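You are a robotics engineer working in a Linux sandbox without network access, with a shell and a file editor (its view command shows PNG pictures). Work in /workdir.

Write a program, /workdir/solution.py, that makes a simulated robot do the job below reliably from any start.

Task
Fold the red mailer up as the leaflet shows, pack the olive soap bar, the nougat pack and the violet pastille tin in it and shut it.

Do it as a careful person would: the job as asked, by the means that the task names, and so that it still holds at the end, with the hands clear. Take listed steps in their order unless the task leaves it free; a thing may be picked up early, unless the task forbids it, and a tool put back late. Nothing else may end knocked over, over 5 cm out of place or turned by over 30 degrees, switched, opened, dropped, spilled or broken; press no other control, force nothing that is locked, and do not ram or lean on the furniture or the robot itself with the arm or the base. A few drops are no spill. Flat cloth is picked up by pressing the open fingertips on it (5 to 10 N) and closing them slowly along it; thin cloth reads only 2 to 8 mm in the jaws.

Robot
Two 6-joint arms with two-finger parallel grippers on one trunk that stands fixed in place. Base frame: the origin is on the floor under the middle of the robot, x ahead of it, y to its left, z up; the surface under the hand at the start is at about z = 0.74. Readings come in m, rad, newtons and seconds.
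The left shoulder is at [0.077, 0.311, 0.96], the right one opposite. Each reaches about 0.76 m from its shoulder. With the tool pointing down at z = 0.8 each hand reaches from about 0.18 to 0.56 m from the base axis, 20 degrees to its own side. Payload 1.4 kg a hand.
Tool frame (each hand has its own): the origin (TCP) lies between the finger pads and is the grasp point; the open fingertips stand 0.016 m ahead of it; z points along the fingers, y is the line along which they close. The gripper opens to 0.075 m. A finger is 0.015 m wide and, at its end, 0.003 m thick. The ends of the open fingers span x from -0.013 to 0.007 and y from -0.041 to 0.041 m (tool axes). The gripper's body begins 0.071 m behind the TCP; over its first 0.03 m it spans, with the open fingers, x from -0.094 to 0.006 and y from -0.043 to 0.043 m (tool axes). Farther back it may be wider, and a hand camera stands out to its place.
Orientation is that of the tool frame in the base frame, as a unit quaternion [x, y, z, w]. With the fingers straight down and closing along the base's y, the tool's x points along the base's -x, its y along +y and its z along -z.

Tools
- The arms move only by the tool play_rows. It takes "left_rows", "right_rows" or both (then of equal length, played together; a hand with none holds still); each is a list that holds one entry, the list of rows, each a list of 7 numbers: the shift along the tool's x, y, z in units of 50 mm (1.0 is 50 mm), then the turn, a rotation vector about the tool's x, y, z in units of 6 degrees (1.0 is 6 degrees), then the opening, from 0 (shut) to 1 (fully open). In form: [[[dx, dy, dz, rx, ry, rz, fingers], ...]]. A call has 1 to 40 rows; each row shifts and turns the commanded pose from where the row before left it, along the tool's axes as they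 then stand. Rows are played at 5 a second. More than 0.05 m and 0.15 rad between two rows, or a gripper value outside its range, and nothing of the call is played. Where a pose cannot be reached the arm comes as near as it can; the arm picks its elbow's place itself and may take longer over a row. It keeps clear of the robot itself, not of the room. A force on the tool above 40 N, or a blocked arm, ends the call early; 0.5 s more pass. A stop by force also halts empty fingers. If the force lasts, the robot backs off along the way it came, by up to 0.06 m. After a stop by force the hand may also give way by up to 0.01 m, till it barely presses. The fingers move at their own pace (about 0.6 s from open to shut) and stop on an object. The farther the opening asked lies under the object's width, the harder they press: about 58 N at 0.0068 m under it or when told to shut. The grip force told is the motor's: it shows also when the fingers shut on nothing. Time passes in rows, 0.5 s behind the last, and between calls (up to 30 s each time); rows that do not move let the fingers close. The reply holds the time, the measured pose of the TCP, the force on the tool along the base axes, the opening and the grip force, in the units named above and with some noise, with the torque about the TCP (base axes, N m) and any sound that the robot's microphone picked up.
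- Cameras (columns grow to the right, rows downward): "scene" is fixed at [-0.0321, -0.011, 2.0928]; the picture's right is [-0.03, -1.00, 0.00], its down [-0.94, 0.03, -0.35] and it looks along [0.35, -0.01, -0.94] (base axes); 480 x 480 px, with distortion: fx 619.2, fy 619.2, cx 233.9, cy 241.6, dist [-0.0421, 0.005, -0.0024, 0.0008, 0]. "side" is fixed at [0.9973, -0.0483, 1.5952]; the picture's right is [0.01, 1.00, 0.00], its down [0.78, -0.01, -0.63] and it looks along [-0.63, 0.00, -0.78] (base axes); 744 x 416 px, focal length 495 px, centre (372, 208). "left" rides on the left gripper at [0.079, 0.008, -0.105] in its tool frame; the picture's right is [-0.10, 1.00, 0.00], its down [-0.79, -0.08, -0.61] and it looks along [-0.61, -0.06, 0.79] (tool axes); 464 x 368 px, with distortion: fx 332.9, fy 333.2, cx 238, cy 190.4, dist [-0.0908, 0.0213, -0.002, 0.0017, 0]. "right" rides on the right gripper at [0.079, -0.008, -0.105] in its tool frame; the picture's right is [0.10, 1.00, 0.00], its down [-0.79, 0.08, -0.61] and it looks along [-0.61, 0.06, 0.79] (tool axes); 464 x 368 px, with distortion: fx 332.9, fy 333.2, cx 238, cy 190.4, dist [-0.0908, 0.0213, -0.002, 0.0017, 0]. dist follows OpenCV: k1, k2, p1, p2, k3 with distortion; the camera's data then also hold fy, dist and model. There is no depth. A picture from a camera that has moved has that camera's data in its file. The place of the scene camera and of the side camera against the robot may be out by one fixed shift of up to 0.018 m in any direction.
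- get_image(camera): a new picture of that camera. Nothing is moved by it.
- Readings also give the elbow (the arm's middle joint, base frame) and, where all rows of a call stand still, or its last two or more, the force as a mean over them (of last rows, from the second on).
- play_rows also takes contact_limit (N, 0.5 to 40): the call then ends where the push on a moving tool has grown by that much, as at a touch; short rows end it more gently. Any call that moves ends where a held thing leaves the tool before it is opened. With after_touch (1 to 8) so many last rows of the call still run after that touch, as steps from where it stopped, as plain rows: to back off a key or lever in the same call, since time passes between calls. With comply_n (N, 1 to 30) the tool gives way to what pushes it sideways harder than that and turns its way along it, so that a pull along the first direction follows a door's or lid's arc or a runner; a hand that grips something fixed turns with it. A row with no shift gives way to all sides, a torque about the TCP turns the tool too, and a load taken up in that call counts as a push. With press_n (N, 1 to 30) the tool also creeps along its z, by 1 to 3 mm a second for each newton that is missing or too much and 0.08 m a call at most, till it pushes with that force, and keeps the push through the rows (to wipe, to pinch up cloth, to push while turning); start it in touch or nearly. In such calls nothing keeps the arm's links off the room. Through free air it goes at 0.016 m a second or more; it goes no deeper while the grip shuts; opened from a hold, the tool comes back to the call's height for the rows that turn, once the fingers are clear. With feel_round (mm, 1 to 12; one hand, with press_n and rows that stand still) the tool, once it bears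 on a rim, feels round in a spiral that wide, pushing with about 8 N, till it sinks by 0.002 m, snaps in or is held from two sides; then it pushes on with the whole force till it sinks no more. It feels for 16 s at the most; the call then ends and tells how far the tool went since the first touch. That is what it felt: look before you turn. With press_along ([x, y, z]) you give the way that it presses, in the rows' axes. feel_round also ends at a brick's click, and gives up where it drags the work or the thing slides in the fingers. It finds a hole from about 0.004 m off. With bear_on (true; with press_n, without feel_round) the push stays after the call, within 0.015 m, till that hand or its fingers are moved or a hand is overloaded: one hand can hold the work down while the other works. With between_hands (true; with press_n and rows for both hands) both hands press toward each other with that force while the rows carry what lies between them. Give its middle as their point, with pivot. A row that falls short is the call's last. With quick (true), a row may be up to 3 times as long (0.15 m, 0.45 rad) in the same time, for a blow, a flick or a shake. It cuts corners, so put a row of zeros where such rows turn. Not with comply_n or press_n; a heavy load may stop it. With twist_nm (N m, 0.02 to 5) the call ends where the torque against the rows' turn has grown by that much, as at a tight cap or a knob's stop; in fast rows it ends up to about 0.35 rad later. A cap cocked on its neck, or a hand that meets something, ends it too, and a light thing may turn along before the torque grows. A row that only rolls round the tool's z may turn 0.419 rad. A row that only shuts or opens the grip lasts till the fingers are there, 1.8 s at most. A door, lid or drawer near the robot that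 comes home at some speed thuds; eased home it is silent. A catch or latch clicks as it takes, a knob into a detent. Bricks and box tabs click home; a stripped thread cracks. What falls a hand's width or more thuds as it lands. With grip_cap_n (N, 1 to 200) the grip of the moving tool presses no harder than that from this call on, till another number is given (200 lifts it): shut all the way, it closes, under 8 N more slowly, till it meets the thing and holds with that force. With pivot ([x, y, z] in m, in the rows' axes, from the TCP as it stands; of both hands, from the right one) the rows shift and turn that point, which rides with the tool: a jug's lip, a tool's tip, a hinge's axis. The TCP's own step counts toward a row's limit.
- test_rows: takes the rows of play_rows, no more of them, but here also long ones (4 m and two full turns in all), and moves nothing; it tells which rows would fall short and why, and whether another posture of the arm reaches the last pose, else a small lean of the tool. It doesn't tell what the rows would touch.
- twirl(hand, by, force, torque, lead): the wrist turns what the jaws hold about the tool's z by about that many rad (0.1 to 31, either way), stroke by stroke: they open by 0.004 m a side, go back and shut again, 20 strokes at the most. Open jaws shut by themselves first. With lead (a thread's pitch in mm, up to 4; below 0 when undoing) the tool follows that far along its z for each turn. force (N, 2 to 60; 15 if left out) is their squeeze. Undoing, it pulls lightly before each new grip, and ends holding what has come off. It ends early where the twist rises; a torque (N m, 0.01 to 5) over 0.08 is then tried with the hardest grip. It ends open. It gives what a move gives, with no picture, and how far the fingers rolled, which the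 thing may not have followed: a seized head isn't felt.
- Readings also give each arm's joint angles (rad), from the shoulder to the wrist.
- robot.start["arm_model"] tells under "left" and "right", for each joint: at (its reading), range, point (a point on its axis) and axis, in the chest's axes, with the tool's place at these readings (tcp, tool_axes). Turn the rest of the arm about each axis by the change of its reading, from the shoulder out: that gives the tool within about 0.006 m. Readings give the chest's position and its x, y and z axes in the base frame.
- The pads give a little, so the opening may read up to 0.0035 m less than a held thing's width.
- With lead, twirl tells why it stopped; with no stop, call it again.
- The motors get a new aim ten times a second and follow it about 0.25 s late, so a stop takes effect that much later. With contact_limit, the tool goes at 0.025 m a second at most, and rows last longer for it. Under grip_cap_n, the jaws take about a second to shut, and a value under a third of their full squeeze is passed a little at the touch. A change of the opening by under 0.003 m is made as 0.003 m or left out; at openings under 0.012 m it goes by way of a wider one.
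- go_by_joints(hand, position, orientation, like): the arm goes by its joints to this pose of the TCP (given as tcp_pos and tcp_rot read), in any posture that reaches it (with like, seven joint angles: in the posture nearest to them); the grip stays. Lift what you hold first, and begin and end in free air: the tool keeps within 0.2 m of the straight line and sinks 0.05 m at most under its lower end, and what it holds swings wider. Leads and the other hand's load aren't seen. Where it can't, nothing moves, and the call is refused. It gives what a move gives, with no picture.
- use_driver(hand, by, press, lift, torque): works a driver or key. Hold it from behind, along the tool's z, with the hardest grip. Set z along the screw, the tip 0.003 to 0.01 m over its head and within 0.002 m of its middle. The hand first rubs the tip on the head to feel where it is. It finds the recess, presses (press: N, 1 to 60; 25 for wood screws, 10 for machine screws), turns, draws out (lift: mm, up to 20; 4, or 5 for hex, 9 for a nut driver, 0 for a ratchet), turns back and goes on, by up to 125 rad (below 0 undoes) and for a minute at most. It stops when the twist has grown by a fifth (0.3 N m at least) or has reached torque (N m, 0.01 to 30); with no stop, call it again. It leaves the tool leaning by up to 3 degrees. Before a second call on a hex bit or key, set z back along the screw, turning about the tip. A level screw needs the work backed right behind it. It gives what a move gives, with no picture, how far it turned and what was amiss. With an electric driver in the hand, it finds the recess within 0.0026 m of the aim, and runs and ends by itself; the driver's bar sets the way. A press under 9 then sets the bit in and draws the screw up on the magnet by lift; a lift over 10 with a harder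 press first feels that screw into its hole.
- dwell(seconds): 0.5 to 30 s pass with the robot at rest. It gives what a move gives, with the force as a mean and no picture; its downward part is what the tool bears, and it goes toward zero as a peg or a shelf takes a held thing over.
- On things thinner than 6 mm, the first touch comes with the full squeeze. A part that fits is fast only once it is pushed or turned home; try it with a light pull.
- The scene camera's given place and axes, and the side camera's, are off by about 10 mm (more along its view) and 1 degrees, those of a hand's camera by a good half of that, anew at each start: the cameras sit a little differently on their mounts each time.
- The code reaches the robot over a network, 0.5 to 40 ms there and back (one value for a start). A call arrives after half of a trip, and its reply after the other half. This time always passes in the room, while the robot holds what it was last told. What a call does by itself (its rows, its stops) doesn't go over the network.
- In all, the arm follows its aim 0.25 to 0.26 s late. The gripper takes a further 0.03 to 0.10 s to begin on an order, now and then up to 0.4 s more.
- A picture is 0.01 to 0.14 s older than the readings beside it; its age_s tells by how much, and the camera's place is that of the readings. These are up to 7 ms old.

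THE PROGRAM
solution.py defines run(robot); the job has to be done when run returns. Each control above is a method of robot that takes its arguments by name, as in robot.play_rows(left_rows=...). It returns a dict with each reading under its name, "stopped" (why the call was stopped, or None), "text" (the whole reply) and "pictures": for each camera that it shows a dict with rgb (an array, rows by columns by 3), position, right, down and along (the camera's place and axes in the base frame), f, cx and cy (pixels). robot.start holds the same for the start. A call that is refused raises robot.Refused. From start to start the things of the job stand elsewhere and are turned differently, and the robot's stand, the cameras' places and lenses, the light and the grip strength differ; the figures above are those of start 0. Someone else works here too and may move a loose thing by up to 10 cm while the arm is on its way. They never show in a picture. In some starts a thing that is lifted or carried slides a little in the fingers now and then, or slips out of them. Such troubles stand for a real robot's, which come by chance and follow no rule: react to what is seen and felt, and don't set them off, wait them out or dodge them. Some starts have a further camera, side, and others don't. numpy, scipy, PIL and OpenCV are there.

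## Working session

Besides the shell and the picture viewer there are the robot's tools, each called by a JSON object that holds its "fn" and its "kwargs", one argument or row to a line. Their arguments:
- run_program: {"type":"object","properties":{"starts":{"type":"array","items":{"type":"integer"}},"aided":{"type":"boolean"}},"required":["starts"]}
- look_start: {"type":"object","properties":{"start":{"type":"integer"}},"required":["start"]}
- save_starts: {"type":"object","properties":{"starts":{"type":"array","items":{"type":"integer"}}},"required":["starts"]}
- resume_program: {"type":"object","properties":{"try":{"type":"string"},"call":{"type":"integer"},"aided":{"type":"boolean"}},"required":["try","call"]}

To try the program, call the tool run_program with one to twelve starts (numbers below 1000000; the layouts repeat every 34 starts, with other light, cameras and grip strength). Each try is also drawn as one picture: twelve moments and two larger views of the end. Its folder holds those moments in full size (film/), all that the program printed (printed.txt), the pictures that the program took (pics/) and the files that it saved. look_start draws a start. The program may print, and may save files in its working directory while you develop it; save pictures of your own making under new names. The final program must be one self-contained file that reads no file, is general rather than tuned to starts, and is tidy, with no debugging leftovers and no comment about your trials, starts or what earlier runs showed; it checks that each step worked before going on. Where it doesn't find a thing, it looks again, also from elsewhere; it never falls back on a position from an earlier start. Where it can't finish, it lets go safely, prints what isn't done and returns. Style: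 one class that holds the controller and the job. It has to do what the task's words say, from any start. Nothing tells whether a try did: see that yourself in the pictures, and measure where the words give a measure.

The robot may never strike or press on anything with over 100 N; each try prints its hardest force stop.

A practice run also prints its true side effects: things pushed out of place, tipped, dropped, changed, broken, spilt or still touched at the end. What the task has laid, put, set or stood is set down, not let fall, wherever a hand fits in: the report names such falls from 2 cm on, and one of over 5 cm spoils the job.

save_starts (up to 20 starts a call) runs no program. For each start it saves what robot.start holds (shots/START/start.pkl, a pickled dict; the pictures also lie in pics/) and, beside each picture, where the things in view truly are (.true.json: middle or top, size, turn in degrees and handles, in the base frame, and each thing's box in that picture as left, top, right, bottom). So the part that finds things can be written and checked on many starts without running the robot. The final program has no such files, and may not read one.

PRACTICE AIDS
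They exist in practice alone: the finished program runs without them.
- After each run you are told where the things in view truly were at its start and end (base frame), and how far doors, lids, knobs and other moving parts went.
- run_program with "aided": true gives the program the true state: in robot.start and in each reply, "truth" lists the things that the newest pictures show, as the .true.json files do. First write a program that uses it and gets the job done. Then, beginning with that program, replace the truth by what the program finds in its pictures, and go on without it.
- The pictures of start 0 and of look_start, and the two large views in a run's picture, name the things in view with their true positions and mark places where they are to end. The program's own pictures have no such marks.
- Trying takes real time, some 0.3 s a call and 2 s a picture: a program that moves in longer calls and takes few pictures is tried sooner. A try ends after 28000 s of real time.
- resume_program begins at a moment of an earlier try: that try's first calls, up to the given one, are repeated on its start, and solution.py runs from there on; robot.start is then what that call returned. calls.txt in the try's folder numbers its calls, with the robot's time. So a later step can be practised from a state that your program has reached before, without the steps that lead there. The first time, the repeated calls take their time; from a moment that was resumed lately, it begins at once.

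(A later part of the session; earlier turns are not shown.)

```bash
cd /workdir; ls; ls src dev; wc -l src/*.py
```

```text
__pycache__
dev
pics
runs
shots
solution.py
src
start0
tmp
dev:
base.py
e1.py
e2.py
e3.py
e4.py
fake.py
harness.py
kin.py
lg
mk.py
mk.sh
mont.py
x1.py
x10.py
x11.py
x12.py
x13.py
x14.py
x15.py
x16.py
x17.py
x18.py
x19.py
x2.py
x20.py
x3.py
x4.py
x5.py
x6.py
x7.py
x8.py
x9.py

src:
00_head.py
10_arm.py
15_hand.py
17_route.py
20_see.py
30_cal.py
40_fold.py
  124 src/00_head.py
  184 src/10_arm.py
   21 src/15_hand.py
   97 src/17_route.py
  183 src/20_see.py
  134 src/30_cal.py
  176 src/40_fold.py
  919 total
```

```bash
cd /workdir; cat src/00_head.py src/10_arm.py src/15_hand.py
```

```text
"""Folds the red mailer as its leaflet shows, packs the three goods into it and shuts it.

Places on the mailer are given in its own frame: a runs from the middle of the floor toward the lid, b to the left,
z up from the table. Angles are in degrees unless they are joint angles.
"""
import itertools
import re

import cv2
import numpy as np
from scipy.ndimage import distance_transform_edt, map_coordinates
from scipy.optimize import least_squares
from scipy.spatial.transform import Rotation

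TABLE = 0.74
CARD = 0.003
SIDE = {'left': 1.0, 'right': -1.0}
OTHER = {'left': 'right', 'right': 'left'}

# The arm: joint ranges, link masses (kg), the motors' stiffness (N m per rad), and how far each joint gives under load
# unseen by its motor (rad per N m).
JOINT_LOW = np.array([-2.583, -1.536, 0.035, -1.536, 0.035, -2.059])
JOINT_HIGH = np.array([3.019, 2.059, 3.054, 1.536, 3.107, 2.059])
LINK_MASS = np.array([1.2, 1.0, 0.4, 0.8])
JOINT_STIFFNESS = np.array([55.0, 78.0, 54.0, 14.0, 11.5, 11.5])
JOINT_GIVE = np.radians([0.0, 0.06, 0.1, 0.35, 0.0, 0.0])
TOOL_DOWN = np.diag([-1.0, 1.0, -1.0])
TIP = np.array([0.001, 0.0, 0.016])
WRIST_TO_TIP = np.array([0.044, 0.0, 0.1663]) + TIP
JAW = 0.075
FREE = np.zeros(3)
UP = np.array([0.0, 0.0, 1.0])


def turn(axis, degrees):
    """Rotation matrix about an axis, given as 'x', 'y', 'z' or a unit vector."""
    axis = np.eye(3)['xyz'.index(axis)] if isinstance(axis, str) else np.asarray(axis, float)
    return cv2.Rodrigues(axis * np.radians(degrees))[0]


def about(axis, angles):
    """Rotation matrices about axis 0, 1 or 2, one for each of the angles (rad)."""
    i, j = (axis + 1) % 3, (axis + 2) % 3
    matrices = np.zeros((*np.shape(angles), 3, 3))
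    matrices[..., axis, axis] = 1
    matrices[..., i, i] = matrices[..., j, j] = np.cos(angles)
    matrices[..., j, i] = np.sin(angles)
    matrices[..., i, j] = -matrices[..., j, i]
    return matrices


def spin(vector):
    """Rotation matrix of a rotation vector."""
    return cv2.Rodrigues(np.asarray(vector, float))[0]


def spin_of(matrix):
    """Rotation vector of a rotation matrix."""
    return Rotation.from_matrix(matrix).as_rotvec()


def wrap(degrees, period=360.0):
    return (degrees + period / 2) % period - period / 2


def cutting_pattern():
    """Each panel's parent, the way (a, b) it points from its crease, the crease's place and its outline, in metres."""
    def whole(half):
        return half + [(a, -b) for a, b in reversed(half) if b]

    notch = [(-106.6, 0), (-108.3, 6), (-112.6, 9.6), (-117.2, 10.5)]
    panels = {
        'floor': (None, (-1, 0), -54, whole([(-54, 93.3), (54, 93.3)])),
        'front': ('floor', (-1, 0), 54, whole(notch + [(-117.2, 90), (-54, 90)])),
        'back': ('floor', (1, 0), 54, whole([(54, 90), (117, 90)])),
        'lid': ('back', (1, 0), 117, whole([(117, 82), (221.6, 82)])),
        'flap': ('lid', (1, 0), 221.6,
                 whole([(221.6, 77.7), (259, 77.7), (270, 74.2), (277.3, 65.6), (279.5, 56.4)])),
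    }
    ear = [(56.8, 90), (56.8, 136), (61, 140.1), (99.3, 140.1), (113.6, 114.8), (115.2, 90)]
    halves = {
        'front ear': ('front', 90, [(-a, b) for a, b in ear]),
        'back ear': ('back', 90, ear),
        'outer': ('floor', 93.3, [(-55.8, 93.3), (-55.8, 157.5), (55.8, 157.5), (55.8, 93.3)]),
        'top': ('{} outer', 156.3, [(-51.8, 156.3), (-51.6, 163), (51.6, 163), (51.8, 156.3)]),
        'inner': ('{} top', 163, [(-51.6, 163), (-48.5, 223.8), (48.5, 223.8), (51.6, 163)]),
        'wing': ('lid', 82, [(118.3, 82), (119.7, 90), (124.8, 101), (134, 113.2), (148, 125.8), (164.2, 136.3),
                             (197, 136.3), (216, 82)]),
    }
    for (side, sign), (name, (parent, crease, outline)) in itertools.product(SIDE.items(), halves.items()):
        panels[f'{side} {name}'] = (parent.format(side), (0, sign), crease, [(a, sign * b) for a, b in outline])
    return {name: (parent, np.array([*way, 0.0]), crease / 1000, np.array([(a, b, 0.0) for a, b in outline]) / 1000)
            for name, (parent, way, crease, outline) in panels.items()}


PANELS = cutting_pattern()


class Unfinished(Exception):
    """A step of the job could not be made to work."""


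class MailerJob:
    def __init__(self, robot):
        self.robot = robot
        self.reading = robot.start
        self.offset = {hand: np.zeros(6) for hand in SIDE}
        self.base = {hand: (np.zeros(3), np.eye(3)) for hand in SIDE}
        self.sent = {hand: self.read_pose(hand) for hand in SIDE}
        self.trim = {hand: np.zeros(3) for hand in SIDE}
        self.goal = {hand: (*self.pose(hand), self.width(hand) / JAW, FREE) for hand in SIDE}
        self.sounds = []
        self.mount = {}
        for name, picture in robot.start['pictures'].items():
            place, axes = self.stated_pose(picture)
            tip, tool = self.read_pose(name) if name in SIDE else (np.zeros(3), np.eye(3))
            self.mount[name] = (tool.T @ (place - tip), tool.T @ axes)
        self.fixed = [name for name in self.mount if name not in SIDE]
        self.box = np.zeros(3)
        self.fold = dict.fromkeys(PANELS, 0.0)
        self.rim = self.rim_points()
        self.clutter = np.zeros((0, 3))
        self.chance = np.random.default_rng(0)

    # ------------------------------------------------------------------ the arms' geometry

    @staticmethod
    def forward(hand, joints):
        """Fingertip, tool axes and the places of shoulder, elbow and both wrist joints at these joint angles."""
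        s, joints = SIDE[hand], np.moveaxis(joints, -1, 0)
        axes = about(2, -s * joints[0])
        shoulder = np.array([0.06, 0.3 * s, 0.96]) + axes @ [0.02, 0, 0]
        axes = axes @ about(1, joints[1])
        elbow = shoulder + axes @ [0, 0, 0.264]
        axes = axes @ about(1, joints[2] - np.pi / 2)
        knuckle = elbow + axes @ [0.245, 0, 0.06]
        axes = axes @ about(1, joints[3] - np.pi / 2)
        wrist = knuckle + axes @ [0, 0, -0.074]
        axes = axes @ about(0, s * (joints[4] - np.pi / 2)) @ about(2, s * joints[5]) @ TOOL_DOWN
        return wrist + axes @ WRIST_TO_TIP, axes, np.stack([shoulder, elbow, knuckle, wrist], axis=-2)

    @staticmethod
    def inverse(hand, tip, axes):
        """Joint angles for a pose, and what is left of the arm's stretch (m; below zero: out of reach)."""
        s = SIDE[hand]
        wrist = tip - axes @ WRIST_TO_TIP - [0.06, 0.3 * s, 0.96]
        swing = np.arctan2(wrist[1], wrist[0])
        rest = spin([0, 0, -swing]) @ axes @ TOOL_DOWN
        pitch = np.arctan2(rest[0, 2], rest[2, 2])
        lean = -np.arcsin(np.clip(rest[1, 2], -1, 1))
        roll = np.arctan2(rest[1, 0], rest[1, 1])
        out = np.hypot(wrist[0], wrist[1]) - 0.02 + 0.074 * np.sin(pitch)
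        up = wrist[2] + 0.074 * np.cos(pitch)
        upper, lower, span = 0.264, np.hypot(0.245, 0.06), np.hypot(out, up)
        bend = np.arccos(np.clip((span ** 2 - upper ** 2 - lower ** 2) / (2 * upper * lower), -1, 1))
        lift = np.arctan2(out, up) - np.arctan2(lower * np.sin(bend), upper + lower * np.cos(bend))
        elbow = bend + np.arctan2(0.06, 0.245)
        joints = np.array([-s * swing, lift, elbow, pitch + np.pi - lift - elbow, np.pi / 2 + s * lean, s * roll])
        return joints, upper + lower - span

    def sag(self, hand, joints):
        """How far the links hang beyond their motors under their own weight."""
        _, axes, chain = self.forward(hand, joints)
        centres = np.vstack([(chain[:-1] + chain[1:]) / 2, chain[3] + axes @ [0.01, 0, 0.06]])
        outward = spin([0, 0, -SIDE[hand] * joints[0]])[:, 0]
        torque = [9.81 * LINK_MASS[i:] @ ((centres[i:] - chain[i]) @ outward) for i in range(3)]
        return JOINT_GIVE * [0, *torque, 0, 0]

    def read_joints(self, hand):
        return np.delete(self.reading[f'{hand}_joint angles'], 2)

    def read_pose(self, hand):
        """The fingertip's pose as the motors tell it."""
        return self.forward(hand, self.read_joints(hand))[:2]

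    def true_pose(self, hand, joints):
        """The fingertip's true pose at these angles of the motors."""
        tip, axes, _ = self.forward(hand, joints + self.offset[hand] + self.sag(hand, joints))
        shift, tilt = self.base[hand]
        return shift + tilt @ tip, tilt @ axes

    def pose(self, hand):
        return self.true_pose(hand, self.read_joints(hand))

    def motor_joints(self, hand, tip, axes):
        """The motors' angles that bring the fingertip truly to a pose, and the least room (rad) to any limit."""
        shift, tilt = self.base[hand]
        joints, stretch = self.inverse(hand, tilt.T @ (tip - shift), tilt.T @ axes)
        joints = joints - self.offset[hand] - self.sag(hand, joints)
        elbow_room = joints[2] - np.arctan2(0.06, 0.245) - 0.2 if stretch > 0 else -0.2 + 10 * stretch
        return joints, min((joints - JOINT_LOW).min(), (JOINT_HIGH - joints).min(), elbow_room)

    # ------------------------------------------------------------------ moving

    def take(self, reply):
        if 'left_tcp_pos' in reply:
            self.reading = reply
        self.sounds += re.findall(r'(?im)^.*(?:click|thud).*$', reply['text'])
        return reply

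    def force(self, hand):
        return np.array(self.reading[f'{hand}_ft_force'])

    def width(self, hand):
        return self.reading[f'{hand}_grip_width']

    def wait(self, seconds):
        self.take(self.robot.dwell(seconds=seconds))

    def command(self, hand, tip, axes, force):
        """The pose to ask of the soft motors so that the fingertip truly comes to this one and pushes with a force."""
        joints = self.motor_joints(hand, tip + self.trim[hand], axes)[0]
        if np.any(force):
            tip = self.forward(hand, joints)[0]
            torque = np.array([(self.forward(hand, joints + 1e-5 * unit)[0] - tip) @ force for unit in np.eye(6)]) / 1e-5
            joints = joints + torque * (1 / JOINT_STIFFNESS + JOINT_GIVE)
        return self.forward(hand, joints)[:2]

    def play(self, paths, **options):
        """Plays a list of poses (tip, axes, opening, force) for each hand, one a row. False if it ended early."""
        began = {hand: self.goal[hand][0] for hand in SIDE}
        rows, sent = {hand: [] for hand in paths}, {hand: [] for hand in paths}
        for index in range(max(map(len, paths.values()))):
            steps = {}
            for hand, path in paths.items():
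                self.goal[hand] = tip, axes, _, force = (*path[min(index, len(path) - 1)], FREE)[:4]
                (was_tip, was_axes), (tip, axes) = self.sent[hand], self.command(hand, tip, axes, force)
                steps[hand] = (was_axes, was_tip - was_axes @ TIP,
                               was_axes.T @ (tip - axes @ TIP - was_tip + was_axes @ TIP), spin_of(was_axes.T @ axes))
                self.sent[hand] = (tip, axes)
            parts = 1 + int(max(max(np.linalg.norm(shift) / 0.048, np.linalg.norm(rotation) / 0.145)
                                for _, _, shift, rotation in steps.values()))
            for (hand, (axes, centre, shift, rotation)), part in itertools.product(steps.items(), range(parts)):
                rows[hand].append([*(spin(-rotation * part / parts) @ shift / parts / 0.05).tolist(),
                                   *(np.degrees(rotation) / parts / 6).tolist(), float(np.clip(self.goal[hand][2], 0, 1))])
                turned = axes @ spin(rotation * (part + 1) / parts)
                sent[hand].append((centre + axes @ shift * (part + 1) / parts + turned @ TIP, turned))
        for first in range(0, len(rows[hand]), 40):
            reply = self.take(self.robot.play_rows(**{f'{hand}_rows': [rows[hand][first:first + 40]] for hand in rows},
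                                                   **options))
            short = re.search(r'out of reach.*?row (\d+)', reply['text'])
            if reply['stopped']:
                self.sent = {hand: self.read_pose(hand) for hand in SIDE}
            elif short:
                self.sent.update({hand: sent[hand][first + int(short[1]) - 1] for hand in rows})
            else:
                continue
            # A hand that was only holding takes up its push again; one that was on its way stays where it is.
            for hand in SIDE:
                if np.linalg.norm(self.goal[hand][0] - began[hand]) > 0.001 or not self.goal[hand][3].any():
                    self.goal[hand] = (*self.pose(hand), self.goal[hand][2], FREE)
                elif len(paths) > 1 or hand not in paths:
                    self.play({hand: [self.goal[hand]]})
            return False
        return True

    def line(self, hand, way, step=0.02, swing=6.0):
        """Poses along straight lines through the way's poses; None, or a part left out, keeps what was."""
        tip, axes, opening, force = self.goal[hand]
        path = []
        for pose in way:
            to_tip, to_axes, to_opening, to_force = (
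                old if new is None else new for old, new in itertools.zip_longest((tip, axes, opening, force), pose))
            rotation = spin_of(axes.T @ to_axes)
            count = int(np.ceil(max(np.linalg.norm(to_tip - tip) / step, np.linalg.norm(to_force - force) / 4,
                                    np.degrees(np.linalg.norm(rotation)) / swing, 1) - 1e-6))
            path += [(tip + (to_tip - tip) * t, axes @ spin(rotation * t), opening + (to_opening - opening) * t,
                      force + (to_force - force) * t) for t in np.arange(1, count + 1) / count]
            tip, axes, opening, force = np.array(to_tip, float), to_axes, to_opening, np.array(to_force, float)
        return path

    def move(self, hand, *way, step=0.02, **options):
        return self.play({hand: self.line(hand, way, step)}, **options)

    def shift(self, hand, by, step=0.02):
        """Eases off any force and moves the hand straight."""
        return self.move(hand, (None, None, None, FREE), (self.goal[hand][0] + by,), step=step)

    def grip(self, hand, opening, **options):
        tip, axes, _, force = self.goal[hand]
        return self.play({hand: [(tip, axes, opening, force)] * 2}, **options)

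    def settle(self, hand, within=0.0012):
        """In free air: trims the command till the hand has truly come to its goal."""
        for _ in range(4):
            miss = self.goal[hand][0] - self.pose(hand)[0]
            if np.linalg.norm(miss) < within:
                return True
            if np.linalg.norm(miss) > 0.014:
                self.sent[hand], self.trim[hand] = self.read_pose(hand), FREE
            else:
                self.trim[hand] = np.clip(self.trim[hand] + miss, -0.012, 0.012)
            self.play({hand: [self.goal[hand]]})
        return np.linalg.norm(self.goal[hand][0] - self.pose(hand)[0]) < 0.005

    def catch_up(self, hand, way, most=8.0):
        """Under load: pushes harder along a way till the hand is at its goal. Gives what it still lags by."""
        for _ in range(3):
            lag, force = (self.goal[hand][0] - self.pose(hand)[0]) @ way, self.goal[hand][3]
            if abs(lag) < 0.003 or (force @ way) * np.sign(lag) >= most:
                break
            self.move(hand, (None, None, None, force + way * np.clip(180 * lag, -3, 3)))
        return (self.goal[hand][0] - self.pose(hand)[0]) @ way

    def aim(self, yaw=0.0, pitch=0.0, roll=0.0):
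        """Tool axes as lean gives them, in the mailer's frame."""
        return self.lean(yaw + self.box[2], pitch, roll)

    # ------------------------------------------------------------------ the hand's shape

    @staticmethod
    def finger_points(opening):
        """Points on both fingers, in tool axes from between the tips."""
        back = np.arange(0, 0.0661, 0.003)
        wide = np.interp(back, [0, 0.03, 0.048, 0.06, 0.066], [0.015, 0.036, 0.055, 0.075, 0.098])
        thick = np.interp(back, [0, 0.025, 0.05, 0.066], [0.0025, 0.007, 0.014, 0.021])
        return np.array([(0.005 - w * i, side * (opening * JAW / 2 + t * j), -s)
                         for s, w, t in zip(back, wide, thick) for i in np.linspace(0, 1, 5) for j in (0, 1)
                         for side in (-1, 1)])

    @staticmethod
    def body_points():
        """Points on the gripper's body, the wrist and the camera's arm, in tool axes from between the tips."""
        block = itertools.product(np.linspace(-0.095, 0.005, 7), np.linspace(-0.043, 0.043, 6), (-0.075, -0.1, -0.117))
        ring = [(np.cos(t), np.sin(t)) for t in np.arange(8) * np.pi / 4]
        wrist = [(-0.045 + 0.033 * c, 0.033 * s, -z) for c, s in ring for z in (0.135, 0.16, 0.185, 0.21)]
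        arm = [(x, 0.02 * c, -0.135 + 0.02 * s) for c, s in ring for x in (0.0, 0.025, 0.05, 0.075, 0.1)]
        return np.array([*block, *wrist, *arm])
```

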